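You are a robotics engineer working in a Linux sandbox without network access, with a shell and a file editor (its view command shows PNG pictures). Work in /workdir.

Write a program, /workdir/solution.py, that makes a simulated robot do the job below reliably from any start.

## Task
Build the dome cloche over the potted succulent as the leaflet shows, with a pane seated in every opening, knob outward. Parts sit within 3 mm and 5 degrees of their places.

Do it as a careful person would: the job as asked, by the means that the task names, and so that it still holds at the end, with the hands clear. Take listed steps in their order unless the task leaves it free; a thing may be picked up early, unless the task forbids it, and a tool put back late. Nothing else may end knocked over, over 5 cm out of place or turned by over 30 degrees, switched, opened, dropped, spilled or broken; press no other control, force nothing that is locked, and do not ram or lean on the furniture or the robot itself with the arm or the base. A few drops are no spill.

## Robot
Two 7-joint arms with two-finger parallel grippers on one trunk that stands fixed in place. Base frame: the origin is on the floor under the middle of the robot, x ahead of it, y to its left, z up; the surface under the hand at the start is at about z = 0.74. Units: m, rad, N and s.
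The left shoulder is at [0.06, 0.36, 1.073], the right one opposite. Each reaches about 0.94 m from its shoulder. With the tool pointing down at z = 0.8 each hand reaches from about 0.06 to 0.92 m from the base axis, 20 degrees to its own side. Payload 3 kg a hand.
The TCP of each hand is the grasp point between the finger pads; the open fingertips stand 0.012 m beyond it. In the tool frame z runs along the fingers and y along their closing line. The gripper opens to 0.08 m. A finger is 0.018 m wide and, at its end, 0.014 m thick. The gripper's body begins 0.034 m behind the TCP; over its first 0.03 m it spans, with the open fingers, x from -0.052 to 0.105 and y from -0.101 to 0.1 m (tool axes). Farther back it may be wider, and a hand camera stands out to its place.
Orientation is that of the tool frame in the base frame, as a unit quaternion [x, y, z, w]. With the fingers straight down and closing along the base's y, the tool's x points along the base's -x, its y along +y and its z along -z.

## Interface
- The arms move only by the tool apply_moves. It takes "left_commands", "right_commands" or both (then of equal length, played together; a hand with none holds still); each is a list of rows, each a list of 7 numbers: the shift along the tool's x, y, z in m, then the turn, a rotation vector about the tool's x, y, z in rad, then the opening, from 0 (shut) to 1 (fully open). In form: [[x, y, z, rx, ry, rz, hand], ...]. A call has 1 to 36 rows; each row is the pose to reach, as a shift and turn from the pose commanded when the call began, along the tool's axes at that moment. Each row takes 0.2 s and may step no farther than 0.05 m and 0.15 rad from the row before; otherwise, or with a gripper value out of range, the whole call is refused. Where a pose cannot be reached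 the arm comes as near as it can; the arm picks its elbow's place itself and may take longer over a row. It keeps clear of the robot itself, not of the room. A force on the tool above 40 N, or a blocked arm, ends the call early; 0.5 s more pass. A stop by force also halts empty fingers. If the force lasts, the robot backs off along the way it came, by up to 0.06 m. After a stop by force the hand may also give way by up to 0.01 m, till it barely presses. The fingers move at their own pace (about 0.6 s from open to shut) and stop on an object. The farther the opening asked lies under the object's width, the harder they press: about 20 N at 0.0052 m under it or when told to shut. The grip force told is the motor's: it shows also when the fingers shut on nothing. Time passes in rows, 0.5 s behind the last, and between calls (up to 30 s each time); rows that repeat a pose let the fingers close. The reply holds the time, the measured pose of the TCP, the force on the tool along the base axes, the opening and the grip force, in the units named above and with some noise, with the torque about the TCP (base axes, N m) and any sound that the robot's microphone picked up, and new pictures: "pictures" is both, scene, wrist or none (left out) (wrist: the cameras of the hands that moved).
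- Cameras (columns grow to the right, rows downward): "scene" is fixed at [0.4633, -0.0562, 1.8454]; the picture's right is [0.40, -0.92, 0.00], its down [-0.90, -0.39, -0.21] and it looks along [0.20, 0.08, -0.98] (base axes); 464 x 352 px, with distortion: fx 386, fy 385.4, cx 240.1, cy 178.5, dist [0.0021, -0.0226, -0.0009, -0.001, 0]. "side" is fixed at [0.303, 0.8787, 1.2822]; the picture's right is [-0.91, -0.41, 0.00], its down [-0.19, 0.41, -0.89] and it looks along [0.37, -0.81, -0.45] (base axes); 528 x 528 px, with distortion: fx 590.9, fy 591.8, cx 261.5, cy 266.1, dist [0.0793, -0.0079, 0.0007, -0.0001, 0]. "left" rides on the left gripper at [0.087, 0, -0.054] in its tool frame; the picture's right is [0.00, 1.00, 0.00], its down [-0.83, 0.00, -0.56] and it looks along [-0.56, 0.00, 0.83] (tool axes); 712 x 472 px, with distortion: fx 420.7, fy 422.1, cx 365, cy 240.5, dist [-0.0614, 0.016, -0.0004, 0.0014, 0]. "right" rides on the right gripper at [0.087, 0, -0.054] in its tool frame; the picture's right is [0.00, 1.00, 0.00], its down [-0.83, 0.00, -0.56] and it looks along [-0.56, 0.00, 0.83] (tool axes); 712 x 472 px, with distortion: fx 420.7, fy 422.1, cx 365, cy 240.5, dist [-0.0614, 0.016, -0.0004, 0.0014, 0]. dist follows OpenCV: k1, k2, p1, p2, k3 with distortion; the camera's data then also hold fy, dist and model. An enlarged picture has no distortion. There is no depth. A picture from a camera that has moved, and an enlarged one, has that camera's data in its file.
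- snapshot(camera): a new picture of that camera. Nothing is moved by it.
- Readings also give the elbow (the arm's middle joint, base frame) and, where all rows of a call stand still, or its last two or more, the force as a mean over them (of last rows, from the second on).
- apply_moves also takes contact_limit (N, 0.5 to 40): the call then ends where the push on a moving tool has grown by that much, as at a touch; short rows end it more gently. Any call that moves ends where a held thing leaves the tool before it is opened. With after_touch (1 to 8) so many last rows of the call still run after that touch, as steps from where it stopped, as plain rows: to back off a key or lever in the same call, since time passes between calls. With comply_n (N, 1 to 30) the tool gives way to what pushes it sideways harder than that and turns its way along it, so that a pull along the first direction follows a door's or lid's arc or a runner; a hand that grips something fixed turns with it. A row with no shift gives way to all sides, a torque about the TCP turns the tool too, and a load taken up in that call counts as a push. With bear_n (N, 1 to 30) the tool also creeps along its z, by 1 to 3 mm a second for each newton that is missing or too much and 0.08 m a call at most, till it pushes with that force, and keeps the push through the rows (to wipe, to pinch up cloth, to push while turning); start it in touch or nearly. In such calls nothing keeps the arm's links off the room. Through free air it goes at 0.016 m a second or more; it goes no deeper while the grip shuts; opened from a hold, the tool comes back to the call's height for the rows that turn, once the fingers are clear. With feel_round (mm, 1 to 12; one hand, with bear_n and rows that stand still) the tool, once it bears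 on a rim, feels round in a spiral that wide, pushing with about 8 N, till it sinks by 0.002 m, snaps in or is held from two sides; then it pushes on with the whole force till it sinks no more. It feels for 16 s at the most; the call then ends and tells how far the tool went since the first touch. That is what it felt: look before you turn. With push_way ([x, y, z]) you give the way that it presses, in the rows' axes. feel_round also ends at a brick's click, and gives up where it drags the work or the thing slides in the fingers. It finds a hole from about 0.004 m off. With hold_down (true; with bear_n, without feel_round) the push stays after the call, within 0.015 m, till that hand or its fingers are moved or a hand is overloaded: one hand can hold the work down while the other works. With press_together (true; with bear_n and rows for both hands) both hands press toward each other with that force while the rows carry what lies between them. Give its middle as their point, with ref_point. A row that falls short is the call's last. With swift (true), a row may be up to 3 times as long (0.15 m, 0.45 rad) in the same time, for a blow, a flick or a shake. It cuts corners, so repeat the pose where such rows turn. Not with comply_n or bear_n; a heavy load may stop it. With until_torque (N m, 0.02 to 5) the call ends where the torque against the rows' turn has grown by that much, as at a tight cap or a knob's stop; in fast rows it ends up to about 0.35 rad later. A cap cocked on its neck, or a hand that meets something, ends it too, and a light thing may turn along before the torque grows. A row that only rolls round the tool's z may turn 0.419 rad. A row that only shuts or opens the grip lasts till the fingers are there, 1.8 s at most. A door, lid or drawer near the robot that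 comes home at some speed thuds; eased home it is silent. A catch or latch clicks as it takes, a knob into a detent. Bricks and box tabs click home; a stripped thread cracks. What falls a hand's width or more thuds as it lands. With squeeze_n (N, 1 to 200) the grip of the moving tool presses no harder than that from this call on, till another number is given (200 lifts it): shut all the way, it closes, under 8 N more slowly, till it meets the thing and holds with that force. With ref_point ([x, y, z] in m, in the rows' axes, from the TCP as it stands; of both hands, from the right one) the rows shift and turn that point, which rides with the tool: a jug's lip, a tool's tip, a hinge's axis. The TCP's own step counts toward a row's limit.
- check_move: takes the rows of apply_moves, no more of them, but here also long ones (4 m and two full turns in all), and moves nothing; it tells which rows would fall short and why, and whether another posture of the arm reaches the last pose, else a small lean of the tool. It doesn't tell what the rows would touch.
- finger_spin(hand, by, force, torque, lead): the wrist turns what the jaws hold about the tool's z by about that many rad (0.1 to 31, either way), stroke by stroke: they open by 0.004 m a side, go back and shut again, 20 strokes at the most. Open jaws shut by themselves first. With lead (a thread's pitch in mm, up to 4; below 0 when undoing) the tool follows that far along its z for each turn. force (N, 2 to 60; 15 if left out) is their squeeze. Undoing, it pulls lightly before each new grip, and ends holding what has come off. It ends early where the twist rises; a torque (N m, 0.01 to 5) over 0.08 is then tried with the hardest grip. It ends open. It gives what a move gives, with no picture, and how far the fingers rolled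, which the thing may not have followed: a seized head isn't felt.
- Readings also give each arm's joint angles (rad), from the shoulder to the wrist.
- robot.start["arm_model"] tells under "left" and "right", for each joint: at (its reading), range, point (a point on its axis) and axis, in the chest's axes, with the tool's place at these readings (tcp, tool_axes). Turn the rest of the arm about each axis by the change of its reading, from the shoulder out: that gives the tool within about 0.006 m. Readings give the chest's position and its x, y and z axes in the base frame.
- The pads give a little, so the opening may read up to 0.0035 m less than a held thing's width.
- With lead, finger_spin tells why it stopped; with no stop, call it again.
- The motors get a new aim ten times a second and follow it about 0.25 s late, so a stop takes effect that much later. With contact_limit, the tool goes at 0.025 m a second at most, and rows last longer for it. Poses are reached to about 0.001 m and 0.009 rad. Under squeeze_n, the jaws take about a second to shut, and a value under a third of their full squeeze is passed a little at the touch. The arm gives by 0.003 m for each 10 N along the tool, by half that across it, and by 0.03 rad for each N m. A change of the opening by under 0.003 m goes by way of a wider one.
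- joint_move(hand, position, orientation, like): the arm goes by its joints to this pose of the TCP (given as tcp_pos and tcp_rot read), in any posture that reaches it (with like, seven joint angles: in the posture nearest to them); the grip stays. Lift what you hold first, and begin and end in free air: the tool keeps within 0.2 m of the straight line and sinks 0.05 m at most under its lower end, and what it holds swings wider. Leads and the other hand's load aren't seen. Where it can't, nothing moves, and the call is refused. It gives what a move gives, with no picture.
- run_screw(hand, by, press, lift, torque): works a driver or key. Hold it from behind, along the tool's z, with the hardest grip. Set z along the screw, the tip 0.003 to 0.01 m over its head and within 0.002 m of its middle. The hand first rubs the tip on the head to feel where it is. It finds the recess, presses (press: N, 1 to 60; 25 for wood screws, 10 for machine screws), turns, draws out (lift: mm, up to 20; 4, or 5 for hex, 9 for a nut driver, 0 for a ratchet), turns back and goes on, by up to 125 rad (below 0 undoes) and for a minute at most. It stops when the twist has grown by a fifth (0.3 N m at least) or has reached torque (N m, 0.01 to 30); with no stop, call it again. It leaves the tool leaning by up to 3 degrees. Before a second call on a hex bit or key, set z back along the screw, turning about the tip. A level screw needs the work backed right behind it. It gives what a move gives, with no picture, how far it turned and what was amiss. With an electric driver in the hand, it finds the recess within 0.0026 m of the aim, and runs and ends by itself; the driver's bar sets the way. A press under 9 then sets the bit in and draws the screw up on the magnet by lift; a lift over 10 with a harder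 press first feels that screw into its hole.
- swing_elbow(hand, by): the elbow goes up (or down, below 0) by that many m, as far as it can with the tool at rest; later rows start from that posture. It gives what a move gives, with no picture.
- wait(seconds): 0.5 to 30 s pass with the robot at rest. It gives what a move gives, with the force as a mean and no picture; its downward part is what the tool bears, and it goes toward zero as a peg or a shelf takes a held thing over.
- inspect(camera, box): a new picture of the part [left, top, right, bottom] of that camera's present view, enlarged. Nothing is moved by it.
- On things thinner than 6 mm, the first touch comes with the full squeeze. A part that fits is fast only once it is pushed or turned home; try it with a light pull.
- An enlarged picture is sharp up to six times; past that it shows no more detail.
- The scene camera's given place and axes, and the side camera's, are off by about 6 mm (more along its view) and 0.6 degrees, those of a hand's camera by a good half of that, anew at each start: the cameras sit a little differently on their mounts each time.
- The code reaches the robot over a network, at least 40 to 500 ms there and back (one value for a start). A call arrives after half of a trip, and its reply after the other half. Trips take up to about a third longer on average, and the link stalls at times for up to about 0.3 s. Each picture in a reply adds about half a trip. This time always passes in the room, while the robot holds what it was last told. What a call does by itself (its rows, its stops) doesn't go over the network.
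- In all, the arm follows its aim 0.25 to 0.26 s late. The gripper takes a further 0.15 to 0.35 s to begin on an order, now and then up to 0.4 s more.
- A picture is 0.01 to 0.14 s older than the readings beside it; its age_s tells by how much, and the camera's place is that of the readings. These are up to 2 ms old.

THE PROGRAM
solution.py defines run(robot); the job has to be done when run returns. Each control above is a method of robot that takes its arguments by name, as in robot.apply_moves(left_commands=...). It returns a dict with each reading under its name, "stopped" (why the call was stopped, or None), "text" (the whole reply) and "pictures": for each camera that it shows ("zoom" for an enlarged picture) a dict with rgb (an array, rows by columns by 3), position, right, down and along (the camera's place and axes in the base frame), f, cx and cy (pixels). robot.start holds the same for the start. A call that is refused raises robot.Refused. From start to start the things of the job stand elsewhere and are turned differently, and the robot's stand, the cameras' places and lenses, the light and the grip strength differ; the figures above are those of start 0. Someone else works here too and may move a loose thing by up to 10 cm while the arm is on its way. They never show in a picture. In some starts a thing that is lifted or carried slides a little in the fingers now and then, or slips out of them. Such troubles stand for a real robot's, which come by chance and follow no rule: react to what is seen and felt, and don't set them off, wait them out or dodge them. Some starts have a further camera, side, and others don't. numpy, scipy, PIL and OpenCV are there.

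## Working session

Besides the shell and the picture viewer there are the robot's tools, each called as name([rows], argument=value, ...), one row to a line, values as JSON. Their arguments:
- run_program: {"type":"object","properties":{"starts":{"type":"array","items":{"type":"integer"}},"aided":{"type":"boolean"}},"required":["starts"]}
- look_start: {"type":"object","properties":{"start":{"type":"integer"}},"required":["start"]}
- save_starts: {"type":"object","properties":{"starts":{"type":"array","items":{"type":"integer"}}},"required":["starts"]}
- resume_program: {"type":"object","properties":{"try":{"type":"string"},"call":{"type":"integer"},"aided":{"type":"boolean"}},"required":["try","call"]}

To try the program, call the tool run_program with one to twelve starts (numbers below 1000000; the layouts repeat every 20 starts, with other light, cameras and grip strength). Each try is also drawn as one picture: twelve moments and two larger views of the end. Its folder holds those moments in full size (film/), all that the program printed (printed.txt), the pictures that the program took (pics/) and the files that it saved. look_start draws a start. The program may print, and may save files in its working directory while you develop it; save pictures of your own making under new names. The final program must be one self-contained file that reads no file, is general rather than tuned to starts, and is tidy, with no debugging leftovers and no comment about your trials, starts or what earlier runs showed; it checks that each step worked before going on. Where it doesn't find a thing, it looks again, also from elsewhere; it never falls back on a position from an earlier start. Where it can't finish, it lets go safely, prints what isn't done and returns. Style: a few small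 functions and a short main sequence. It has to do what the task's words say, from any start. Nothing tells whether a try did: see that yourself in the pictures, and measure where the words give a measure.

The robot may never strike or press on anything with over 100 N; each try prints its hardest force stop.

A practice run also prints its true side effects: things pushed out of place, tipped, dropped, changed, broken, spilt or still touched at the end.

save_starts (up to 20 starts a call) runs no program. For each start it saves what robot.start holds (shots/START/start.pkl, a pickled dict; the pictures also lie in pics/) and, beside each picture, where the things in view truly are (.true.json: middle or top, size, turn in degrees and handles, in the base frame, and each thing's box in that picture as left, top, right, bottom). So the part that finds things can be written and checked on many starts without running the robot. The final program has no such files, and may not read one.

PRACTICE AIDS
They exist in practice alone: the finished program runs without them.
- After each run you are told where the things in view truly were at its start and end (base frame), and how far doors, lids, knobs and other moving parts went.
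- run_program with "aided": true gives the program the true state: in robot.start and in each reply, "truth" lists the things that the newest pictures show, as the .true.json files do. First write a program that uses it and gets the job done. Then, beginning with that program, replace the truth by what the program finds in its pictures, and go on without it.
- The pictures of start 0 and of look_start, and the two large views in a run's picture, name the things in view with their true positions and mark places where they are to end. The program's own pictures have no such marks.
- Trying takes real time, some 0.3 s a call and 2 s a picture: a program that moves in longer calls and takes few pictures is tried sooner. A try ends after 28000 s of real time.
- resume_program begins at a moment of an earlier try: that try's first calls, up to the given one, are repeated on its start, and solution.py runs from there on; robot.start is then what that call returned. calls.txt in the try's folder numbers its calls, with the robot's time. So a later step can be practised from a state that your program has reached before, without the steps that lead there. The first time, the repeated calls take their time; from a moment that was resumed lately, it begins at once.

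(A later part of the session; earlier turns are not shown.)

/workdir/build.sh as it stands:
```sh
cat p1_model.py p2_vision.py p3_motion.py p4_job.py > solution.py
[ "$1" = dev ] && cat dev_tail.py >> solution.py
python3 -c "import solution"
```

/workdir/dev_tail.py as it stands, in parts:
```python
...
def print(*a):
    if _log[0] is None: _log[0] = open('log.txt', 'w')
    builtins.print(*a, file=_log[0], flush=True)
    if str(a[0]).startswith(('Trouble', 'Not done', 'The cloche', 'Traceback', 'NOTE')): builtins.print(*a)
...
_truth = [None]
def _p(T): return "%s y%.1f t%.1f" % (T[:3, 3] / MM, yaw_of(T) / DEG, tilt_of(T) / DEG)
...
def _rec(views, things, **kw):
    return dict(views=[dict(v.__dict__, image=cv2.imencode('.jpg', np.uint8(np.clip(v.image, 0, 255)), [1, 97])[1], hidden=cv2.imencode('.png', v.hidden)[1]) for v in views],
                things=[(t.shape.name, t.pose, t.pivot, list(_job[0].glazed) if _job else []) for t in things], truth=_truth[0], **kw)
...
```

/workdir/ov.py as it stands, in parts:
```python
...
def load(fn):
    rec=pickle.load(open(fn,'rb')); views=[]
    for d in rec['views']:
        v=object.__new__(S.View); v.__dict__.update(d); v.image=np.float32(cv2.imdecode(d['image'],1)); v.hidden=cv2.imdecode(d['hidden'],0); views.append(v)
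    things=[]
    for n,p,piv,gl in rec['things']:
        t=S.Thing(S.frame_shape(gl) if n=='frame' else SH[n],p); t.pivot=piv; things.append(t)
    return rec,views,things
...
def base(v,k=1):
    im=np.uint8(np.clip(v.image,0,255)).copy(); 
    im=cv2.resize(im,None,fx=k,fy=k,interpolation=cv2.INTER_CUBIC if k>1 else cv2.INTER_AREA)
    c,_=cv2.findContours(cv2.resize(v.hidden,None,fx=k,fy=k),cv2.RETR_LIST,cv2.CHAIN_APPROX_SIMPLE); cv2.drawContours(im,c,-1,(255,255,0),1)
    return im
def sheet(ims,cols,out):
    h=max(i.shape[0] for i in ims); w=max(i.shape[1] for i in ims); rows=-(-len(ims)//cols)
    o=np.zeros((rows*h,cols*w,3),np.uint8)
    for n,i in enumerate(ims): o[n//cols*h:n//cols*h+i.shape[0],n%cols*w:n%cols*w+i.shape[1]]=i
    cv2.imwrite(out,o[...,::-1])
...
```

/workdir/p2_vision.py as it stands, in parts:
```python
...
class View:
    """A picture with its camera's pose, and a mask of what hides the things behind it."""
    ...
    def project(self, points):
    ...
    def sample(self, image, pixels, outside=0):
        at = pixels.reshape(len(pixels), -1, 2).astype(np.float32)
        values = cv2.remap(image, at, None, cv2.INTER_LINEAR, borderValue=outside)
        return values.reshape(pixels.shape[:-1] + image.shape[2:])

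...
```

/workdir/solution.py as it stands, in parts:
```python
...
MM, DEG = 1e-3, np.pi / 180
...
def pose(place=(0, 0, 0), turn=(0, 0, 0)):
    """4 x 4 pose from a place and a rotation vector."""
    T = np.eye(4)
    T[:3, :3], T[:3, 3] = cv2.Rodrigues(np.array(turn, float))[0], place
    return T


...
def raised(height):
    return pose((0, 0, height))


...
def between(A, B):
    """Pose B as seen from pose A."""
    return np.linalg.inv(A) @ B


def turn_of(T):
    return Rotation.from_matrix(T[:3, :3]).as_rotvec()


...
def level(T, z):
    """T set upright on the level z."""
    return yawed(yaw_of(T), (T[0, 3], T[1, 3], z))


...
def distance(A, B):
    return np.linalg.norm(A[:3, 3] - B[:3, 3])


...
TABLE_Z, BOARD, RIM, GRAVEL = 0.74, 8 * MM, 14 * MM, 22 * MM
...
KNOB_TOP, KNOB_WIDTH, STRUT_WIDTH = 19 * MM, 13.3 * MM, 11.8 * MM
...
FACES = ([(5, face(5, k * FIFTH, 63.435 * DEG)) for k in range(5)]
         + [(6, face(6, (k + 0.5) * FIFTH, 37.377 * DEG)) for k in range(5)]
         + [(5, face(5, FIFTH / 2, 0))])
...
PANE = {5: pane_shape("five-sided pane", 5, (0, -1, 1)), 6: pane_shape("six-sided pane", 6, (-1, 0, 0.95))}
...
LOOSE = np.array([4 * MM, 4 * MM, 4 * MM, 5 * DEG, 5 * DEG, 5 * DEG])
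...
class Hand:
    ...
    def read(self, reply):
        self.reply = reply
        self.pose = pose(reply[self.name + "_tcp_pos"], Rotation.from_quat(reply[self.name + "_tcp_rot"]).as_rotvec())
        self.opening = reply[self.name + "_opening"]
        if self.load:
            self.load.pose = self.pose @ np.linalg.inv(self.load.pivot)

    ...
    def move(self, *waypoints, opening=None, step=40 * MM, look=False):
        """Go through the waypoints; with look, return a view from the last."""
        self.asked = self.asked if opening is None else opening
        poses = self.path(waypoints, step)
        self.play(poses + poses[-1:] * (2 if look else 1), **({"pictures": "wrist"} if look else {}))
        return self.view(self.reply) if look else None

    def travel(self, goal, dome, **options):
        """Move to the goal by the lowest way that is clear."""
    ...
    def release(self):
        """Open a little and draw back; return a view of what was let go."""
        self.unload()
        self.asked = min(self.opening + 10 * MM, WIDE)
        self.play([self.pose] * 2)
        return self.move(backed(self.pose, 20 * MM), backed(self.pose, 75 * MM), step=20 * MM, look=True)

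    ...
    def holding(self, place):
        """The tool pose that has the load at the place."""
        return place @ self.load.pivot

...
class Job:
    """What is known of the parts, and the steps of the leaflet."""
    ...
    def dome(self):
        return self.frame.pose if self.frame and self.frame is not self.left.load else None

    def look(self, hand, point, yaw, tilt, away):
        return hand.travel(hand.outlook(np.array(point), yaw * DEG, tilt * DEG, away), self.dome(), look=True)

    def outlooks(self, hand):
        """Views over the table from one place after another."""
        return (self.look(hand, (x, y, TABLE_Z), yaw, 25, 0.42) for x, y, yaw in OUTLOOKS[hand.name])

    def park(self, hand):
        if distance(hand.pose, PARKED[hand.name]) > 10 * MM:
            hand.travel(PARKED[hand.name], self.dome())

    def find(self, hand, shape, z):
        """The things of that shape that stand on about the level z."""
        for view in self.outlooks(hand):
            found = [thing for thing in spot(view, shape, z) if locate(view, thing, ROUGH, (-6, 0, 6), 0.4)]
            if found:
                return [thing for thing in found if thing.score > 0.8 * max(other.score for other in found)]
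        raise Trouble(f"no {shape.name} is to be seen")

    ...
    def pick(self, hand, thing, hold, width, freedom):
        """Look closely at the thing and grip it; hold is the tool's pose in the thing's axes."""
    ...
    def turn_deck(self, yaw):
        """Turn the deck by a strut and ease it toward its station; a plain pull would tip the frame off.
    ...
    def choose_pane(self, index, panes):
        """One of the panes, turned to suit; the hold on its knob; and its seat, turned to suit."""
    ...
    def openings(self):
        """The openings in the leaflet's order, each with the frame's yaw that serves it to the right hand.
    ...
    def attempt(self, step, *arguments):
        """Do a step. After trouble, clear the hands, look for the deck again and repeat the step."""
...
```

```bash
cd /workdir && cat > t_drop.py <<'E'

def run(robot):
    job = Job(robot); hand = job.right
    job.attempt(job.survey); job.attempt(job.place_pot); job.attempt(job.place_frame)
    rng = np.random.default_rng(int(job.deck.pose[0, 3] * 1e5)); frame = job.frame; ops = job.openings(); out = []
    slots = [p.pose for n in (5, 6) for p in job.find(hand, PANE[n], TABLE_Z + BOARD)]; job.park(hand)
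    for index, yaw, count in (ops[0] + (5,), ops[9] + (5,)):
        job.park(hand); job.turn_deck(yaw)
        for _ in range(count):
            try:
                panes = [p for p in job.find(hand, PANE[FACES[index][0]], TABLE_Z + BOARD) if min(distance(p.pose, s) for s in slots) < .006]
                pane, hold, place = job.choose_pane(index, panes)
                slots = [s for s in slots if distance(s, pane.pose) > .01]
                before = [t['centre'] for t in _truth[0]]
                job.pick(hand, pane, hold, KNOB_WIDTH, LOOSE)
                hand.move(hand.holding(pane.pose @ raised(0.027)), step=15 * MM)
                beside = level(frame.pose @ place, pane.pose[2, 3]); beside[:2, 3] = frame.pose[:2, 3] + (-0.13, -0.2)
                rows, keep, start = [], hand.play, hand.pose
                def fake(poses, **o): rows.extend(poses); hand.pose = poses[-1]
                hand.play = fake
                hand.travel(hand.holding(beside), job.dome(), step=30 * MM); n1 = len(rows)
                hand.travel(hand.holding(frame.pose @ place @ raised(0.04)), job.dome(), step=30 * MM); n2 = len(rows)
                hand.move(hand.holding(frame.pose @ place @ raised(0.025)), step=20 * MM)
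                del hand.play; hand.pose = start
                k = rng.integers(len(rows)); rel = [between(start, T) for T in rows[:k + 3]]
                hand.read(robot.apply_moves(right_commands=[[*map(float, T[:3, 3]), *map(float, turn_of(T)), 0.45 * (i >= k)] for i, T in enumerate(rel)]))
                at = (rows[min(k + 1, len(rows) - 1)] @ np.linalg.inv(pane.pivot)); hand.release()
                view = next(job.outlooks(hand)); t1 = list(_truth[0]); view2 = job.look(hand, (0.7, 0.02, TABLE_Z), 150, 25, .42)
                new = {tuple(t['centre']): t for t in t1 + _truth[0] if 'sided' in t['name'] and min(np.linalg.norm(np.subtract(t['centre'], c)) for c in before) > .003}
                print('NOTE' if 0 else 'DROP', pane.shape.name[:4], 'row %d/%d/%d/%d' % (k, n1, n2, len(rows)), _p(between(pose(frame.pose[:3, 3] * [1, 1, 0]), at)), '->',
                      [(list(np.round((np.array(t['centre']) - frame.pose[:3, 3] * [1, 1, 0]) / MM).astype(int).tolist()), t['tilt']) for t in new.values()])
                pickle.dump(_rec([view, view2], []), open('drop%d_%d.pkl' % (index, _), 'wb'))
            except (Trouble, robot.Refused) as e:
                print('Trouble', e); hand.release()
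E
sh build.sh dev && cat t_drop.py >> solution.py && python3 -c "import solution"
```

```text
(no output)
```

run_program(starts=[5,7,13,14,15,16], aided=true)

```text
start 5: the program ran to its end; ended at 409 s after 159 calls; force stops 1, the hardest at 40 N; side effects: cloche pane8 on the floor; picture: runs/013_start5/film.png
truly, at the start (base frame, m): cloche deck middle [0.803, 0.137, 0.751], turned -87.0 degrees; dome frame middle [0.714, 0.397, 0.792], turned -92.0 degrees; potted succulent middle [0.853, -0.063, 0.776], turned 99.0 degrees; five-sided pane middle [0.71, -0.178, 0.757], turned 99.0 degrees; six-sided pane middle [0.618, -0.099, 0.757], turned 136.0 degrees; six-sided pane middle [0.645, -0.275, 0.757], turned 123.0 degrees; six-sided pane middle [0.788, -0.163, 0.757], turned 132.0 degrees; six-sided pane middle [0.879, -0.239, 0.757], turned 129.0 degrees; six-sided pane middle [0.723, -0.263, 0.757], turned 136.0 degrees; five-sided pane middle [0.632, -0.19, 0.757], turned 93.0 degrees; five-sided pane middle [0.697, -0.09, 0.757], turned 102.0 degrees; five-sided pane middle [0.775, -0.078, 0.757], turned 99.0 degrees; five-sided pane middle [0.802, -0.254, 0.757], turned 106.0 degrees; five-sided pane middle [0.866, -0.154, 0.757], turned 93.0 degrees; dome pane board middle [0.749, -0.169, 0.744], turned -81.0 degrees
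truly, at the end (base frame, m): cloche deck middle [0.767, 0.129, 0.751], turned -87.0 degrees; dome frame middle [0.767, 0.133, 0.806], turned -88.0 degrees; potted succulent middle [0.767, 0.129, 0.782], turned 104.0 degrees; five-sided pane middle [0.689, -0.145, 0.759], turned 101.0 degrees; six-sided pane middle [0.604, 0.088, 0.749], turned -155.0 degrees; six-sided pane middle [0.623, 0.035, 0.753], turned 69.0 degrees; six-sided pane middle [0.65, -0.045, 0.758], turned 145.0 degrees; six-sided pane middle [0.669, 0.008, 0.762], turned 135.0 degrees; six-sided pane middle [0.699, -0.209, 0.759], turned 138.0 degrees; five-sided pane middle [0.632, -0.19, 0.757], turned 93.0 degrees; five-sided pane middle [0.697, -0.09, 0.757], turned 102.0 degrees; five-sided pane middle [0.047, -0.706, 0.012], turned 178.0 degrees; five-sided pane middle [0.648, -0.004, 0.749], turned 105.0 degrees; five-sided pane middle [0.866, -0.154, 0.757], turned 93.0 degrees; dome pane board middle [0.749, -0.169, 0.744], turned -81.0 degrees
Trouble: the left hand was stopped: stopped in row 11 (left hand): the force on the tool passed its limit at 40 N (the readings are from after the stop); the commanded pose is now the measured one
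Trouble no five-sided pane is within reach
Trouble no five-sided pane is within reach

start 7: the program ran to its end; ended at 335 s after 146 calls; force stops 0; side effects: cloche pane2 on the floor; picture: runs/013_start7/film.png
truly, at the start (base frame, m): cloche deck middle [0.809, 0.144, 0.751], turned -89.0 degrees; dome frame middle [0.753, 0.403, 0.792], turned -86.0 degrees; potted succulent middle [0.856, -0.075, 0.776], turned 95.0 degrees; five-sided pane middle [0.707, -0.18, 0.757], turned 95.0 degrees; six-sided pane middle [0.62, -0.095, 0.757], turned 132.0 degrees; six-sided pane middle [0.635, -0.272, 0.757], turned 119.0 degrees; six-sided pane middle [0.785, -0.17, 0.757], turned 128.0 degrees; six-sided pane middle [0.871, -0.252, 0.757], turned 125.0 degrees; six-sided pane middle [0.714, -0.266, 0.757], turned 132.0 degrees; five-sided pane middle [0.628, -0.186, 0.757], turned 89.0 degrees; five-sided pane middle [0.699, -0.091, 0.757], turned 98.0 degrees; five-sided pane middle [0.778, -0.084, 0.757], turned 95.0 degrees; five-sided pane middle [0.793, -0.262, 0.757], turned 102.0 degrees; five-sided pane middle [0.864, -0.166, 0.757], turned 89.0 degrees; dome pane board middle [0.746, -0.174, 0.744], turned -85.0 degrees
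truly, at the end (base frame, m): cloche deck middle [0.777, 0.133, 0.751], turned -86.0 degrees; dome frame middle [0.777, 0.136, 0.806], turned -87.0 degrees; potted succulent middle [0.777, 0.132, 0.782], turned 102.0 degrees; five-sided pane middle [0.66, -0.044, 0.757], turned 99.0 degrees; six-sided pane middle [0.62, -0.095, 0.757], turned 132.0 degrees; six-sided pane middle [0.346, 0.108, 0.009], turned 123.0 degrees; six-sided pane middle [0.721, -0.119, 0.757], turned 134.0 degrees; six-sided pane middle [0.581, 0.09, 0.749], turned 36.0 degrees; six-sided pane middle [0.692, -0.001, 0.759], turned 136.0 degrees; five-sided pane middle [0.628, -0.186, 0.757], turned 89.0 degrees; five-sided pane middle [0.656, -0.009, 0.749], turned 89.0 degrees; five-sided pane middle [0.659, 0.04, 0.752], turned -170.0 degrees; five-sided pane middle [0.628, -0.062, 0.761], turned 92.0 degrees; five-sided pane middle [0.864, -0.166, 0.757], turned 89.0 degrees; dome pane board middle [0.746, -0.174, 0.744], turned -85.0 degrees
Trouble no five-sided pane is within reach
Trouble no six-sided pane is within reach

start 13: the program ran to its end; ended at 359 s after 154 calls; force stops 0; side effects: cloche pane0 on the floor; picture: runs/013_start13/film.png
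truly, at the start (base frame, m): cloche deck middle [0.751, 0.09, 0.751], turned -89.0 degrees; dome frame middle [0.753, 0.397, 0.792], turned -72.0 degrees; potted succulent middle [0.874, -0.106, 0.776], turned 90.0 degrees; five-sided pane middle [0.716, -0.197, 0.757], turned 90.0 degrees; six-sided pane middle [0.637, -0.106, 0.757], turned 127.0 degrees; six-sided pane middle [0.637, -0.284, 0.757], turned 114.0 degrees; six-sided pane middle [0.795, -0.195, 0.757], turned 123.0 degrees; six-sided pane middle [0.874, -0.284, 0.757], turned 120.0 degrees; six-sided pane middle [0.716, -0.284, 0.757], turned 127.0 degrees; five-sided pane middle [0.636, -0.197, 0.757], turned 84.0 degrees; five-sided pane middle [0.716, -0.108, 0.757], turned 93.0 degrees; five-sided pane middle [0.795, -0.108, 0.757], turned 90.0 degrees; five-sided pane middle [0.795, -0.286, 0.757], turned 97.0 degrees; five-sided pane middle [0.873, -0.197, 0.757], turned 84.0 degrees
truly, at the end (base frame, m): cloche deck middle [0.754, 0.098, 0.751], turned -88.0 degrees; dome frame middle [0.754, 0.102, 0.806], turned -90.0 degrees; potted succulent middle [0.754, 0.098, 0.782], turned 94.0 degrees; five-sided pane middle [0.228, 0.466, 0.012], turned 55.0 degrees; six-sided pane middle [0.601, 0.037, 0.749], turned 155.0 degrees; six-sided pane middle [0.63, -0.2, 0.757], turned 125.0 degrees; six-sided pane middle [0.79, -0.195, 0.757], turned 125.0 degrees; six-sided pane middle [0.638, -0.07, 0.757], turned 138.0 degrees; six-sided pane middle [0.63, -0.013, 0.752], turned 162.0 degrees; five-sided pane middle [0.947, 0.319, 0.064], turned 151.0 degrees; five-sided pane middle [0.703, -0.107, 0.757], turned 123.0 degrees; five-sided pane middle [0.793, -0.111, 0.757], turned 92.0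 degrees; five-sided pane middle [0.718, -0.211, 0.757], turned 97.0 degrees; five-sided pane middle [0.873, -0.197, 0.757], turned 84.0 degrees; dome pane board middle [0.755, -0.195, 0.744], turned -90.0 degrees

start 14: the program ran to its end; ended at 387 s after 159 calls; force stops 0; side effects: cloche pane4 on the floor; cloche pane9 on the floor; picture: runs/013_start14/film.png
truly, at the start (base frame, m): cloche deck middle [0.769, 0.105, 0.751], turned -93.0 degrees; dome frame middle [0.769, 0.393, 0.792], turned -83.0 degrees; potted succulent middle [0.88, -0.106, 0.776], turned 86.0 degrees; five-sided pane middle [0.716, -0.187, 0.757], turned 86.0 degrees; six-sided pane middle [0.643, -0.09, 0.757], turned 123.0 degrees; six-sided pane middle [0.631, -0.268, 0.757], turned 110.0 degrees; six-sided pane middle [0.795, -0.19, 0.757], turned 119.0 degrees; six-sided pane middle [0.867, -0.284, 0.757], turned 116.0 degrees; six-sided pane middle [0.71, -0.273, 0.757], turned 123.0 degrees; five-sided pane middle [0.637, -0.181, 0.757], turned 80.0 degrees; five-sided pane middle [0.722, -0.098, 0.757], turned 89.0 degrees; five-sided pane middle [0.801, -0.104, 0.757], turned 86.0 degrees; five-sided pane middle [0.789, -0.281, 0.757], turned 93.0 degrees; five-sided pane middle [0.873, -0.198, 0.757], turned 80.0 degrees; dome pane board middle [0.755, -0.187, 0.744], turned -94.0 degrees
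truly, at the end (base frame, m): cloche deck middle [0.767, 0.112, 0.751], turned -91.0 degrees; dome frame middle [0.767, 0.116, 0.806], turned -92.0 degrees; potted succulent middle [0.767, 0.112, 0.782], turned 88.0 degrees; five-sided pane middle [0.579, 0.156, 0.75], turned 36.0 degrees; six-sided pane middle [0.645, -0.071, 0.757], turned 123.0 degrees; six-sided pane middle [0.598, -0.071, 0.764], turned 151.0 degrees; six-sided pane middle [0.634, 0.062, 0.759], turned 137.0 degrees; six-sided pane middle [0.402, 0.005, 0.009], turned -126.0 degrees; six-sided pane middle [0.596, 0.048, 0.749], turned 114.0 degrees; five-sided pane middle [0.556, -0.075, 0.749], turned 122.0 degrees; five-sided pane middle [0.625, 0.142, 0.757], turned -99.0 degrees; five-sided pane middle [0.695, -0.094, 0.76], turned 144.0 degrees; five-sided pane middle [0.25, 0.902, 0.009], turned -41.0 degrees; five-sided pane middle [0.873, -0.198, 0.757], turned 80.0 degrees
Trouble: the frame slipped out of the fingers
Trouble no six-sided pane is to be seen

start 15: the program ran to its end; ended at 346 s after 147 calls; force stops 0; side effects: none; picture: runs/013_start15/film.png
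truly, at the start (base frame, m): cloche deck middle [0.765, 0.112, 0.751], turned -88.0 degrees; dome frame middle [0.728, 0.4, 0.792], turned -94.0 degrees; potted succulent middle [0.881, -0.11, 0.776], turned 86.0 degrees; five-sided pane middle [0.716, -0.19, 0.757], turned 86.0 degrees; six-sided pane middle [0.644, -0.093, 0.757], turned 123.0 degrees; six-sided pane middle [0.632, -0.271, 0.757], turned 110.0 degrees; six-sided pane middle [0.795, -0.193, 0.757], turned 119.0 degrees; six-sided pane middle [0.868, -0.287, 0.757], turned 116.0 degrees; six-sided pane middle [0.71, -0.276, 0.757], turned 123.0 degrees; five-sided pane middle [0.637, -0.185, 0.757], turned 80.0 degrees; five-sided pane middle [0.723, -0.101, 0.757], turned 89.0 degrees; five-sided pane middle [0.802, -0.107, 0.757], turned 86.0 degrees; five-sided pane middle [0.789, -0.285, 0.757], turned 93.0 degrees; five-sided pane middle [0.874, -0.201, 0.757], turned 80.0 degrees; dome pane board middle [0.756, -0.19, 0.744], turned -94.0 degrees
truly, at the end (base frame, m): cloche deck middle [0.763, 0.124, 0.751], turned -87.0 degrees; dome frame middle [0.763, 0.127, 0.806], turned -89.0 degrees; potted succulent middle [0.763, 0.124, 0.782], turned 91.0 degrees; five-sided pane middle [0.647, -0.005, 0.749], turned 110.0 degrees; six-sided pane middle [0.629, 0.071, 0.76], turned 148.0 degrees; six-sided pane middle [0.643, 0.09, 0.789], turned 146.0 degrees; six-sided pane middle [0.666, -0.099, 0.76], turned 136.0 degrees; six-sided pane middle [0.707, -0.142, 0.763], turned 133.0 degrees; six-sided pane middle [0.668, -0.163, 0.757], turned 132.0 degrees; five-sided pane middle [0.597, 0.094, 0.749], turned 135.0 degrees; five-sided pane middle [0.723, -0.101, 0.757], turned 88.0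 degrees; five-sided pane middle [0.603, 0.033, 0.749], turned 105.0 degrees; five-sided pane middle [0.608, 0.129, 0.757], turned 78.0 degrees; five-sided pane middle [0.874, -0.201, 0.757], turned 80.0 degrees; dome pane board middle [0.756, -0.19, 0.744], turned -94.0 degrees
Trouble no five-sided pane is within reach

start 16: the program ran to its end; ended at 353 s after 145 calls; force stops 0; side effects: none; picture: runs/013_start16/film.png
truly, at the start (base frame, m): cloche deck middle [0.762, 0.108, 0.751], turned -81.0 degrees; dome frame middle [0.751, 0.397, 0.792], turned -75.0 degrees; potted succulent middle [0.874, -0.106, 0.776], turned 90.0 degrees; five-sided pane middle [0.716, -0.197, 0.757], turned 90.0 degrees; six-sided pane middle [0.637, -0.106, 0.757], turned 127.0 degrees; six-sided pane middle [0.637, -0.284, 0.757], turned 114.0 degrees; six-sided pane middle [0.795, -0.195, 0.757], turned 123.0 degrees; six-sided pane middle [0.874, -0.284, 0.757], turned 120.0 degrees; six-sided pane middle [0.716, -0.284, 0.757], turned 127.0 degrees; five-sided pane middle [0.636, -0.197, 0.757], turned 84.0 degrees; five-sided pane middle [0.716, -0.108, 0.757], turned 93.0 degrees; five-sided pane middle [0.795, -0.108, 0.757], turned 90.0 degrees; five-sided pane middle [0.795, -0.286, 0.757], turned 97.0 degrees; five-sided pane middle [0.873, -0.197, 0.757], turned 84.0 degrees; dome pane board middle [0.755, -0.195, 0.744], turned -90.0 degrees
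truly, at the end (base frame, m): cloche deck middle [0.762, 0.109, 0.751], turned -89.0 degrees; dome frame middle [0.762, 0.113, 0.806], turned -90.0 degrees; potted succulent middle [0.762, 0.109, 0.782], turned 79.0 degrees; five-sided pane middle [0.632, 0.02, 0.752], turned 99.0 degrees; six-sided pane middle [0.588, 0.061, 0.753], turned 151.0 degrees; six-sided pane middle [0.633, -0.102, 0.759], turned 136.0 degrees; six-sided pane middle [0.726, -0.15, 0.757], turned 129.0 degrees; six-sided pane middle [0.665, 0.0, 0.768], turned 139.0 degrees; six-sided pane middle [0.63, 0.066, 0.761], turned 137.0 degrees; five-sided pane middle [0.611, 0.138, 0.749], turned 81.0 degrees; five-sided pane middle [0.563, 0.099, 0.749], turned 82.0 degrees; five-sided pane middle [0.682, -0.056, 0.757], turned 170.0 degrees; five-sided pane middle [0.634, -0.029, 0.749], turned 111.0 degrees; five-sided pane middle [0.873, -0.197, 0.757], turned 84.0 degrees; dome pane board middle [0.755, -0.195, 0.744], turned -90.0 degrees; cloche leaflet middle [1.065, 0.127, 0.873], turned -100.0 degrees
```

```bash
cd /workdir; for s in 5 7 13 14 15 16; do grep DROP runs/013_start$s/log.txt | sed 's/DROP //; s/  */ /g' | cut -c1-130; done; grep -B9 -A3 "left hand was stopped" runs/013_start5/log.txt | cut -c1-170
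```

```text
five row 0/6/16/18 [ -85.5 -262.6 773.8] y173.4 t0.0 -> [([-77, -273, 759], 4)]
five row 12/10/20/22 [-127.7 -108.5 790.3] y177.3 t28.2 -> [([-120, -129, 749], 0)]
five row 11/12/22/24 [-129.3 -177.1 777.8] y177.3 t7.0 -> [([-127, -191, 760], 8)]
six- row 12/3/11/13 [-71. -25.8 849.3] y-160.0 t37.4 -> [([-149, -35, 757], 12), ([-720, -834, 12], 144)]
six- row 17/8/16/18 [-71. -25.8 849.3] y-160.0 t37.4 -> [([-163, -40, 749], 0), ([-144, -93, 753], 0), ([-119, -132, 749], 0)]
six- row 1/9/17/19 [ -76.6 -320.2 775.5] y-162.7 t0.0 -> [([-68, -337, 759], 3)]
six- row 7/7/15/17 [-115.4 -151.1 798.9] y-160.0 t10.7 -> [([-117, -171, 758], 7)]
six- row 13/11/19/21 [-100.8 -102.1 822.2] y-160.0 t21.4 -> [([-98, -120, 762], 23)]
five row 4/3/13/15 [-128. -130.6 785.8] y176.2 t21.1 -> [([-122, -143, 749], 0)]
five row 5/6/16/18 [-129.2 -176.9 777.6] y176.2 t7.0 -> [([-123, -200, 760], 6)]
five row 8/10/20/22 [-130. -200. 774.8] y176.2 t0.0 -> [([-118, -175, 757], 8), ([-136, -195, 768], 20)]
five row 15/12/22/24 [-126.8 -84.3 794.2] y176.2 t35.2 -> [([-118, -92, 752], 4), ([-150, -195, 761], 0)]
six- row 16/8/16/18 [-70.9 -26.1 849.3] y-159.8 t37.4 -> [([-431, -25, 9], 0)]
six- row 9/8/16/18 [-108.1 -126.7 811. ] y-159.8 t16.0 -> [([-85, -134, 759], 17)]
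six- row 2/7/15/17 [ -84.4 -234.6 775.1] y-163.8 t0.0 -> [([-56, -252, 757], 0)]
six- row 20/11/19/21 [-70.9 -26.1 849.3] y-159.8 t37.4 -> [([-196, -43, 749], 180)]
five row 14/5/15/17 [-113.7 1.3 807.3] y179.4 t63.4 -> [([-159, -15, 752], 144)]
five row 6/6/16/18 [-128.8 -155.2 782.9] y179.4 t14.1 -> [([-136, -148, 757], 15)]
five row 3/10/20/22 [ -53.9 -278.9 774.8] y174.7 t0.0 -> [([-29, -305, 757], 0)]
five row 1/13/23/25 [ -60.4 -199.4 775.5] y114.6 t0.0 -> [([-55, -201, 759], 4)]
five row 0/15/25/27 [ 27.4 -198.6 783.1] y97.4 t0.0 -> [([41, -205, 757], 0)]
six- row 9/3/11/13 [-80.3 -26.7 861.2] y-161.6 t37.4 -> [([-526, 368, 12], 144), ([-141, -54, 757], 13), ([193, 221, 64], 180), ([
six- row 2/8/16/18 [-125. -277.7 774.6] y-172.0 t0.0 -> [([-124, -298, 757], 0)]
six- row 12/8/16/18 [-87.2 -51.4 848.5] y-161.6 t32.0 -> [([-153, -61, 749], 0), ([-124, -111, 752], 4)]
six- row 0/8/16/18 [ -8.1 -267.2 776.2] y-172.5 t0.1 -> [([36, -293, 757], 0), ([-36, -309, 757], 0)]
six- row 12/12/20/22 [-115.6 -150.4 797.7] y-161.6 t10.7 -> [([-116, -168, 757], 0)]
five row 2/4/14/16 [-130. -200. 774.1] y172.8 t0.0 -> [([-123, -178, 757], 0), ([-137, -201, 767], 26)]
five row 16/5/15/17 [-112.8 14.3 807.3] y172.8 t63.4 -> [([-174, 43, 752], 144), ([-174, -202, 757], 16)]
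five row 16/9/19/21 [-126.2 16. 814. ] y172.8 t63.4 -> [([-169, -27, 750], 144)]
five row 18/12/22/24 [-125.9 -8.1 808.8] y172.8 t56.4 -> [([-129, 17, 765], 42), ([-172, -27, 750], 144)]
five row 7/13/23/25 [ -89.4 -201.8 775.4] y151.0 t0.0 -> [([-73, -201, 760], 5)]
six- row 6/7/15/17 [-123. -174.7 788. ] y-164.0 t5.3 -> [([-126, -218, 768], 17)]
six- row 17/8/16/18 [-72.6 -20.8 849.3] y-164.0 t37.4 -> [([-164, -186, 765], 18), ([-144, -56, 757], 11), ([-206, -186, 749], 0),
six- row 17/8/16/18 [-72.6 -20.8 849.3] y-164.0 t37.4 -> [([-130, -51, 760], 11), ([-168, -63, 749], 0)]
six- row 17/12/20/22 [-81.4 -23.3 861.2] y-164.0 t37.4 -> [([-168, -182, 764], 17), ([-132, -49, 759], 11), ([-364, -106, 9], 0), 
five row 12/5/15/17 [-127.2 -0.2 814. ] y-179.9 t63.4 -> [([-150, -24, 749], 0)]
five row 2/6/16/18 [-113.2 -221.2 774.5] y175.7 t0.0 -> [([-86, -255, 760], 4)]
five row 11/10/20/22 [-128.1 -133.4 785.5] y-179.9 t21.1 -> [([-127, -154, 757], 14)]
five row 12/7/17/19 [-126.6 -44.6 804.2] y-179.9 t49.3 -> [([-127, -69, 757], 16)]
six- row 10/4/12/14 [-79.7 -28.5 861.2] y-160.4 t37.4 -> [([-115, -129, 749], 180), ([-132, -52, 760], 11), ([-164, -30, 749], 0),
six- row 17/8/16/18 [-71.1 -25.4 849.3] y-160.4 t37.4 -> [([-119, -34, 789], 56)]
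six- row 4/9/17/19 [-110.5 -250. 775.2] y-164.5 t0.0 -> [([-94, -287, 757], 0)]
six- row 5/8/16/18 [-130. -200. 775.3] y-160.4 t0.0 -> [([-96, -223, 760], 4)]
six- row 7/12/20/22 [ -87. -238.3 775.3] y-164.6 t0.0 -> [([-55, -266, 763], 8)]
five row 17/5/16/18 [-112.3 18.3 807.3] y170.7 t63.4 -> [([-150, 30, 749], 0)]
five row 11/6/17/19 [-125.8 -53.2 802.3] y170.7 t42.3 -> [([-114, -80, 758], 18)]
five row 12/10/20/22 [-126.6 -102.2 789.1] y170.7 t28.2 -> [([-126, -135, 752], 5)]
five row 14/4/15/17 [-112.3 18.3 807.3] y170.7 t63.4 -> [([-155, -16, 752], 5)]
five row 8/12/23/25 [-115.2 -201.3 774.6] y163.4 t0.0 -> [([-90, -205, 765], 21)]
six- row 11/3/11/13 [-71.9 -23.1 849.3] y-162.2 t37.4 -> [([-128, -85, 752], 4), ([-153, -32, 759], 8), ([-186, -10, 751], 4), ([-
six- row 6/8/16/18 [-130. -200. 774.3] y-162.2 t0.0 -> [([-130, -210, 759], 3)]
six- row 17/8/16/18 [-71.9 -23.1 849.3] y-162.2 t37.4 -> [([-131, -89, 752], 4), ([-175, -47, 753], 1), ([-133, -42, 761], 7), ([-
six- row 2/8/16/18 [ -60.9 -244.3 774.9] y-168.5 t0.0 -> [([-37, -258, 757], 0)]
six- row 15/12/20/22 [-94.4 -75.5 835.8] y-162.2 t26.7 -> [([-98, -108, 768], 27), ([-81, -164, 757], 0)]
t37 r move<travel<look n11 [ 767.4 -136.   882.5] y60.2 t14.8 e[-1.4  1.2 -0.7] op79.9/0 F[-0.3  0.1 -0.5] M0.02 q[ 0.3  1.   0.1  1.  -0.2  1.4 -0.6] 
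t40 r move<travel<look n12 [ 797.6 -197.9  968.1] y119.8 t4.8 e[0.3 0.3 0.4] op79.9/0 F[ 0.3  0.7 -0.4] M0.04 q[ 0.   0.8  0.3  1.2 -0.3  1.2 -1.7] 
t44 r move<travel<look n13 [ 730.5 -140.3  856.8] y175.1 t29.9 e[-0.1  1.7  0.5] op79.9/0 F[2.2 0.7 0.5] M0.02 q[ 0.2  0.6  0.1  1.8 -1.   0.3 -1.9] 
  MOUNT 8 [ 2.4 -2.7  4.1] [ 7.1  9.8 -0.6] [774.8 -75.5 748. ] y26.6 t0.0 [1.0, 1.0, 1.0, 1.0, 1.0]
t47 l move<travel<draw_deck n11 [800.2 136.8 843.8] y-20.3 t0.4 e[ 2.4 -0.7  1.2] op0.1/31 F[ 0.2  0.3 -0.1] M0.01 q[ 0.3  1.   0.   1.1 -0.   1.1 -0. ] 
  LOC 9 deck ok s1.00 [802.8 136.4 740. ] y21.0 t0.0 moved [ 0.  -0.3  0. ] [-0. -0. -0.] (draw_deck<place_pot)
t49 l move<draw_deck<place_pot n4 [804.2 135.4 784.9] y-19.8 t0.5 e[-1.7 -0.5  0.1] op0.1/31 F[0.4 0.1 0.8] M0.01 q[ 0.3  1.1  0.   1.  -0.   1.  -0. ] 
t52 l press<draw_deck<place_pot n13 [803.3 136.9 769. ] y-19.8 t0.3 e[-0.3  0.6  1. ] op0.1/31 F[-0.3  0.  -0.3] M0.02 q[ 0.3  1.2  0.   1.  -0.   1.  -0. ] 
t56 l move<draw_deck<place_pot n11 [763.  125.3 774.4] y-20.2 t0.0 e[ 4.7 -2.5 -4.4] op14.2/0 F[-0.1 -0.8  0.6] M0.04 q[ 0.3  1.   0.   1.3 -0.1  0.8 -0. ] stops so far: 
Trouble: the left hand was stopped: stopped in row 11 (left hand): the force on the tool passed its limit at 40 N (the readings are from after the stop); the commanded po
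t57 r release<clear_hands<attempt n2 [ 730.6 -140.1  856.6] y175.0 t29.9 e[-0.  -0.2  0.2] op79.9/0 F[ 1.2  0.7 -0.2] M0.01 q[ 0.2  0.7  0.1  1.8 -1.   0.3 -1.9] stops so
t59 r move<release<clear_hands n6 [ 694.2 -138.3  922. ] y175.0 t29.9 e[1.1 1.5 0.2] op79.9/0 F[ 0.   0.  -1.1] M0.04 q[ 0.1  0.4  0.2  2.  -0.9  0.3 -1.9] stops so far: 
t62 r move<travel<park n9 [ 619.2 -237.4  950.9] y150.1 t0.1 e[-2.  -1.9 -0.9] op79.9/0 F[ 0.5 -0.9  0.7] M0.02 q[-0.2  0.2  0.4  2.1 -0.1  0.8 -2.3] stops so far: 1, the
```

```bash
cd /workdir && grep -B5 -A22 "frame slipped" runs/013_start14/log.txt | cut -c1-140; grep draw_deck runs/013_start7/log.txt | cut -c1-150
```

```text
t75 l move<travel<pick n14 [743.5 373.6 912.7] y-64.9 t0.2 e[-2.3 -0.3 -2.1] op30.8/0 F[ 0.1  0.  -0.8] M0.03 q[-0.2  0.6  0.2  1.7 -0.1  0.
  LOC 17 fram ok s0.84 [769.2 388.  740. ] y24.9 t0.0 moved [-0.4 -0.  -0.1] [0. 0. 0.] (pick<place_frame)
t78 l move<pick<place_frame n6 [742.9 377.6 834.6] y-65.3 t0.3 e[1.6 1.3 0.9] op30.8/0 F[0.3 0.3 1.6] M0.02 q[-0.2  0.7  0.2  1.7 -0.2  0.8 
t79 l grip<pick<place_frame n2 [742.9 377.7 834.6] y-65.3 t0.4 e[ 0.1  0.  -0. ] op11.6/30 F[-0.2 -0.3  0.1] M0.16 q[-0.2  0.7  0.2  1.7 -0.
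t82 l move<place_frame<attempt n20 [742.5 326.3 917.7] y-67.4 t0.5 e[220.2  56.9  -0.7] op0.0/24 F[ 0.3 -0.6 -0.4] M0.04 q[-0.2  0.6  0.2  1
Trouble: the frame slipped out of the fingers
t83 l release<clear_hands<attempt n2 [742.6 327.3 918.4] y-67.2 t0.4 e[ 0.9  0.5 -0.7] op9.9/0 F[-0.6 -0.3  0.4] M0.05 q[-0.2  0.6  0.2  1.7
t85 l move<release<clear_hands n6 [742.7 327.4 992.9] y-67.2 t0.4 e[-0.5  0.1  0.5] op9.9/0 F[ 0.   0.  -0.9] M0.02 q[-0.2  0.5  0.2  1.6 -0
t87 l move<travel<park n5 [618.5 415.9 951.8] y-44.9 t0.3 e[-1.8 -4.  -1.8] op9.9/0 F[-0.3 -0.7  0.2] M0.04 q[-0.3  0.2  0.2  2.2 -0.   0.8 
t90 l move<travel<look n11 [ 711.   252.1 1064.5] y0.1 t20.0 e[-1.4  2.1  1.8] op9.9/0 F[ 0.7 -0.6  0.1] M0.04 q[ 0.   0.6  0.2  1.1 -0.   1
  LOC 18 deck ok s0.99 [768.1 104.7 740.6] y14.5 t0.0 moved [-1.7  1.1  0.6] [-0.   0.   2.5] (find<find_deck)
t93 l move<travel<look n9 [747.4 123.5 901.8] y-40.0 t10.2 e[ 2.1  1.  -1.7] op9.9/0 F[-0.6 -0.2 -0.5] M0.02 q[ 0.2  0.9  0.2  1.2 -0.2  1.3
  LOC 19 deck ok s0.99 [768.5 104.1 740. ] y14.6 t0.0 moved [ 0.2 -0.7 -0. ] [0.  0.  0.1] (find_deck<attempt)
t96 l move<travel<park n11 [622.1 421.4 948.2] y-45.0 t0.1 e[-0.5  2.5  1.8] op9.9/0 F[0.  0.2 0.3] M0.01 q[-0.3  0.2  0.2  2.1 -0.1  0.8 -0
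t99 l move<travel<look n11 [ 708.7  249.1 1065.8] y0.0 t20.1 e[ 1.2 -0.9  1.3] op9.9/0 F[ 0.8 -0.7 -0.1] M0.04 q[ 0.   0.6  0.2  1.1 -0.   1
  LOC 20 fram ok s0.61 [740.8 372.4 740. ] y25.1 t0.0 moved [ 0.1 -1.8 -0. ] [ 0.  -0.   1.1] (find<place_frame)
t104 l move<travel<pick n13 [716.6 359.5 909.6] y-65.0 t0.1 e[-1.4  2.1  0.9] op31.0/0 F[ 0.7  0.3 -0.2] M0.02 q[-0.3  0.5  0.3  1.8 -0.2  0
  LOC 21 fram ok s0.86 [740.3 372.2 740.1] y25.0 t0.0 moved [-0.5  0.1  0.1] [ 0.  0. -0.] (pick<place_frame)
t106 l move<pick<place_frame n6 [712.4 359.7 836.5] y-65.0 t0.1 e[ 0.5 -1.1 -1. ] op31.0/0 F[-0.2  0.2  0.9] M0.04 q[-0.3  0.6  0.3  1.8 -0.
t108 l grip<pick<place_frame n2 [712.4 359.7 836.6] y-65.0 t0.1 e[-0.   0.  -0.1] op11.6/31 F[-0.2  0.2  0.7] M0.13 q[-0.3  0.6  0.3  1.8 -0
t112 l move<place_frame<attempt n20 [739.7  96.1 918.5] y-75.3 t0.2 e[-1.   0.7  2.1] op11.6/32 F[ 1.2  0.1 -1.9] M0.04 q[ 0.1  0.8  0.4  1.
t114 l move<insert<place_frame n4 [738.9  98.1 885.1] y-75.3 t0.2 e[1.2 0.4 0.5] op11.6/31 F[-0.3  0.9 -0.8] M0.02 q[ 0.1  0.8  0.4  1.4 -0.
  LOC 22 fram ok s0.86 [766.3 104.8 788.4] y14.6 t0.3 moved [-0.4 -2.4  0.1] [-0.   0.   0.1] (measure<insert)
  ERR [-2.   1.2 34.4] [ 0.3  0.  -0. ]
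t116 l move<insert<place_frame n3 [739.6  97.3 865. ] y-75.3 t0.3 e[-0.2 -1.5 -0.3] op11.6/30 F[ 1.5 -0.7 -1.6] M0.04 q[ 0.1  0.8  0.4  1.4 
t119 l press<insert<place_frame n14 [740.5  97.5 851. ] y-75.3 t0.2 e[-0.3 -0.6 -1.8] op11.6/31 F[-0.8 -0.3 -0.4] M0.14 q[ 0.1  0.9  0.4  1.
  LOC 23 fram ok s0.83 [768.6 103.6 754. ] y14.6 t0.1 moved [-0.2  0.3  0.4] [-0.   0.1  0. ] (measure<insert)
  ERR [-0.  -0.5  0. ] [ 0.  -0.1 -0. ]
t44 l move<travel<draw_deck n11 [808.4 144.1 843.7] y-20.0 t0.2 e[ 0.3 -0.9  1.3] op0.2/32 F[-0.1 -0.1  0. ] M0.03 q[ 0.3  1.   0.   1.  -0.   1.1 -0.
  LOC 9 deck ok s1.00 [808.9 145.  740. ] y18.7 t0.0 moved [0.  0.2 0. ] [-0.  -0.  -0.1] (draw_deck<place_pot)
t45 l move<draw_deck<place_pot n4 [810.1 145.  784.6] y-20.0 t0.2 e[-1.1  0.4  0.4] op0.2/32 F[-1.1 -0.3  0.2] M0.02 q[ 0.3  1.2  0.   1.  -0.   1.  -
t48 l press<draw_deck<place_pot n13 [809.  145.5 770.5] y-20.1 t0.3 e[ 0.1  0.5 -0.5] op0.2/33 F[-0.2 -0.7 -0.3] M0.02 q[ 0.3  1.2  0.   1.  -0.   1. 
t51 l move<draw_deck<place_pot n11 [776.5 130.6 770.3] y-19.7 t0.2 e[-0.1  0.7 -0.3] op0.2/32 F[-0.4 -0.3 -0.2] M0.02 q[ 0.3  1.1  0.   1.2 -0.   0.9 
t52 l move<draw_deck<place_pot n3 [776.3 129.  844.4] y-20.1 t0.1 e[-0.5 -0.9  0.6] op0.2/32 F[-0.1 -0.3  0.7] M0.05 q[ 0.3  0.9  0.   1.3 -0.   1.  -
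  LOC 11 deck ok s1.00 [779.7 131.7 740. ] y19.1 t0.0 moved [ 0.7 -0.4  0. ] [-0. -0.  0.] (find_deck<draw_deck)
```

```bash
cd /workdir
grep -A12 "left hand was stopped" runs/013_start5/log.txt | grep "LOC" | cut -c1-170;  grep "draw_deck" runs/013_start5/log.txt | sed -n 5p | cut -c150-; ls runs/013_start5/film | head -3; grep -n " 5[0-9]\.[0-9] s" runs/013_start5/calls.txt; python3 ov.py v/a.png 2 1 13.5:9,10
```

```text
  LOC 10 deck ok s1.00 [796.7 135.8 740.5] y20.8 t0.0 moved [3.2 0.6 0.5] [-0.   0.  -3.2] (find<find_deck)
  LOC 11 deck ok s0.99 [796.8 135.1 740. ] y20.8 t0.0 moved [-0.1 -0.8  0. ] [ 0.  0. -0.] (find_deck<attempt)
 -0. ] stops so far: 1, the hardest at 40 N | stopped in row 11 (left hand): the force on the tool passed its limit at 40 N (the readings are from after the stop)
00_0s.png
01_27s.png
02_47s.png
14:14 52.5 s apply_moves
15:15 55.5 s apply_moves
16:16 56.7 s apply_moves
17:17 58.8 s apply_moves
```

View /workdir/v/a.png

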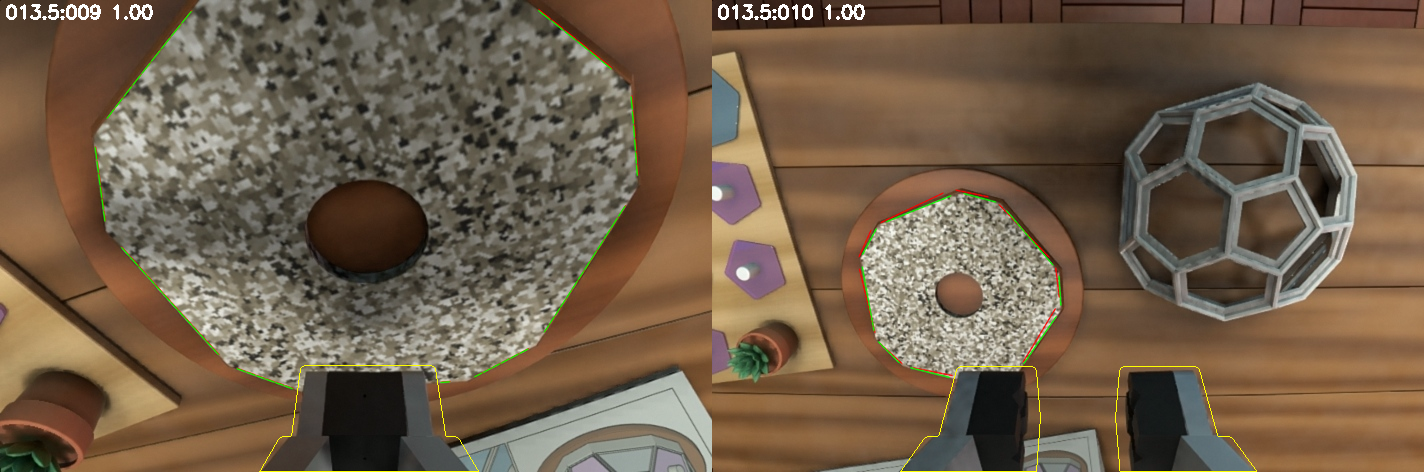

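```bash
cd /workdir
sh build.sh dev; python3 - <<'E'
import pickle,numpy as np,cv2,solution as S
from ov import *
ims=[]
for s in (0,5,7,9,13,18):
    st=pickle.load(open('shots/%d/start.pkl'%s,'rb')); v=S.View(st['pictures']['scene'])
    x,y=np.meshgrid(np.arange(1.1,.4,-.002),np.arange(.75,-.75,-.002),indexing='ij'); g=np.stack([x,y,np.full_like(x,.74)],-1)
    im=np.uint8(v.sample(v.image,v.project(g)))
    cv2.circle(im,(int((.75+.43)/.002),int((1.1-.76)/.002)),20,(0,255,0),1); ims.append(im)
sheet(ims,2,'v/a.png')
ims=[]
for fn in ('runs/013_start14/drop%s'%n for n in sorted(__import__('os').listdir('runs/013_start14')) if n.startswith('drop') for n in [n[4:]]):
    rec,views,_=load(fn); ims.append(base(views[1]))
sheet([ims[3],ims[-1]],2,'v/b.png')
E
```

```text
(no output)
```

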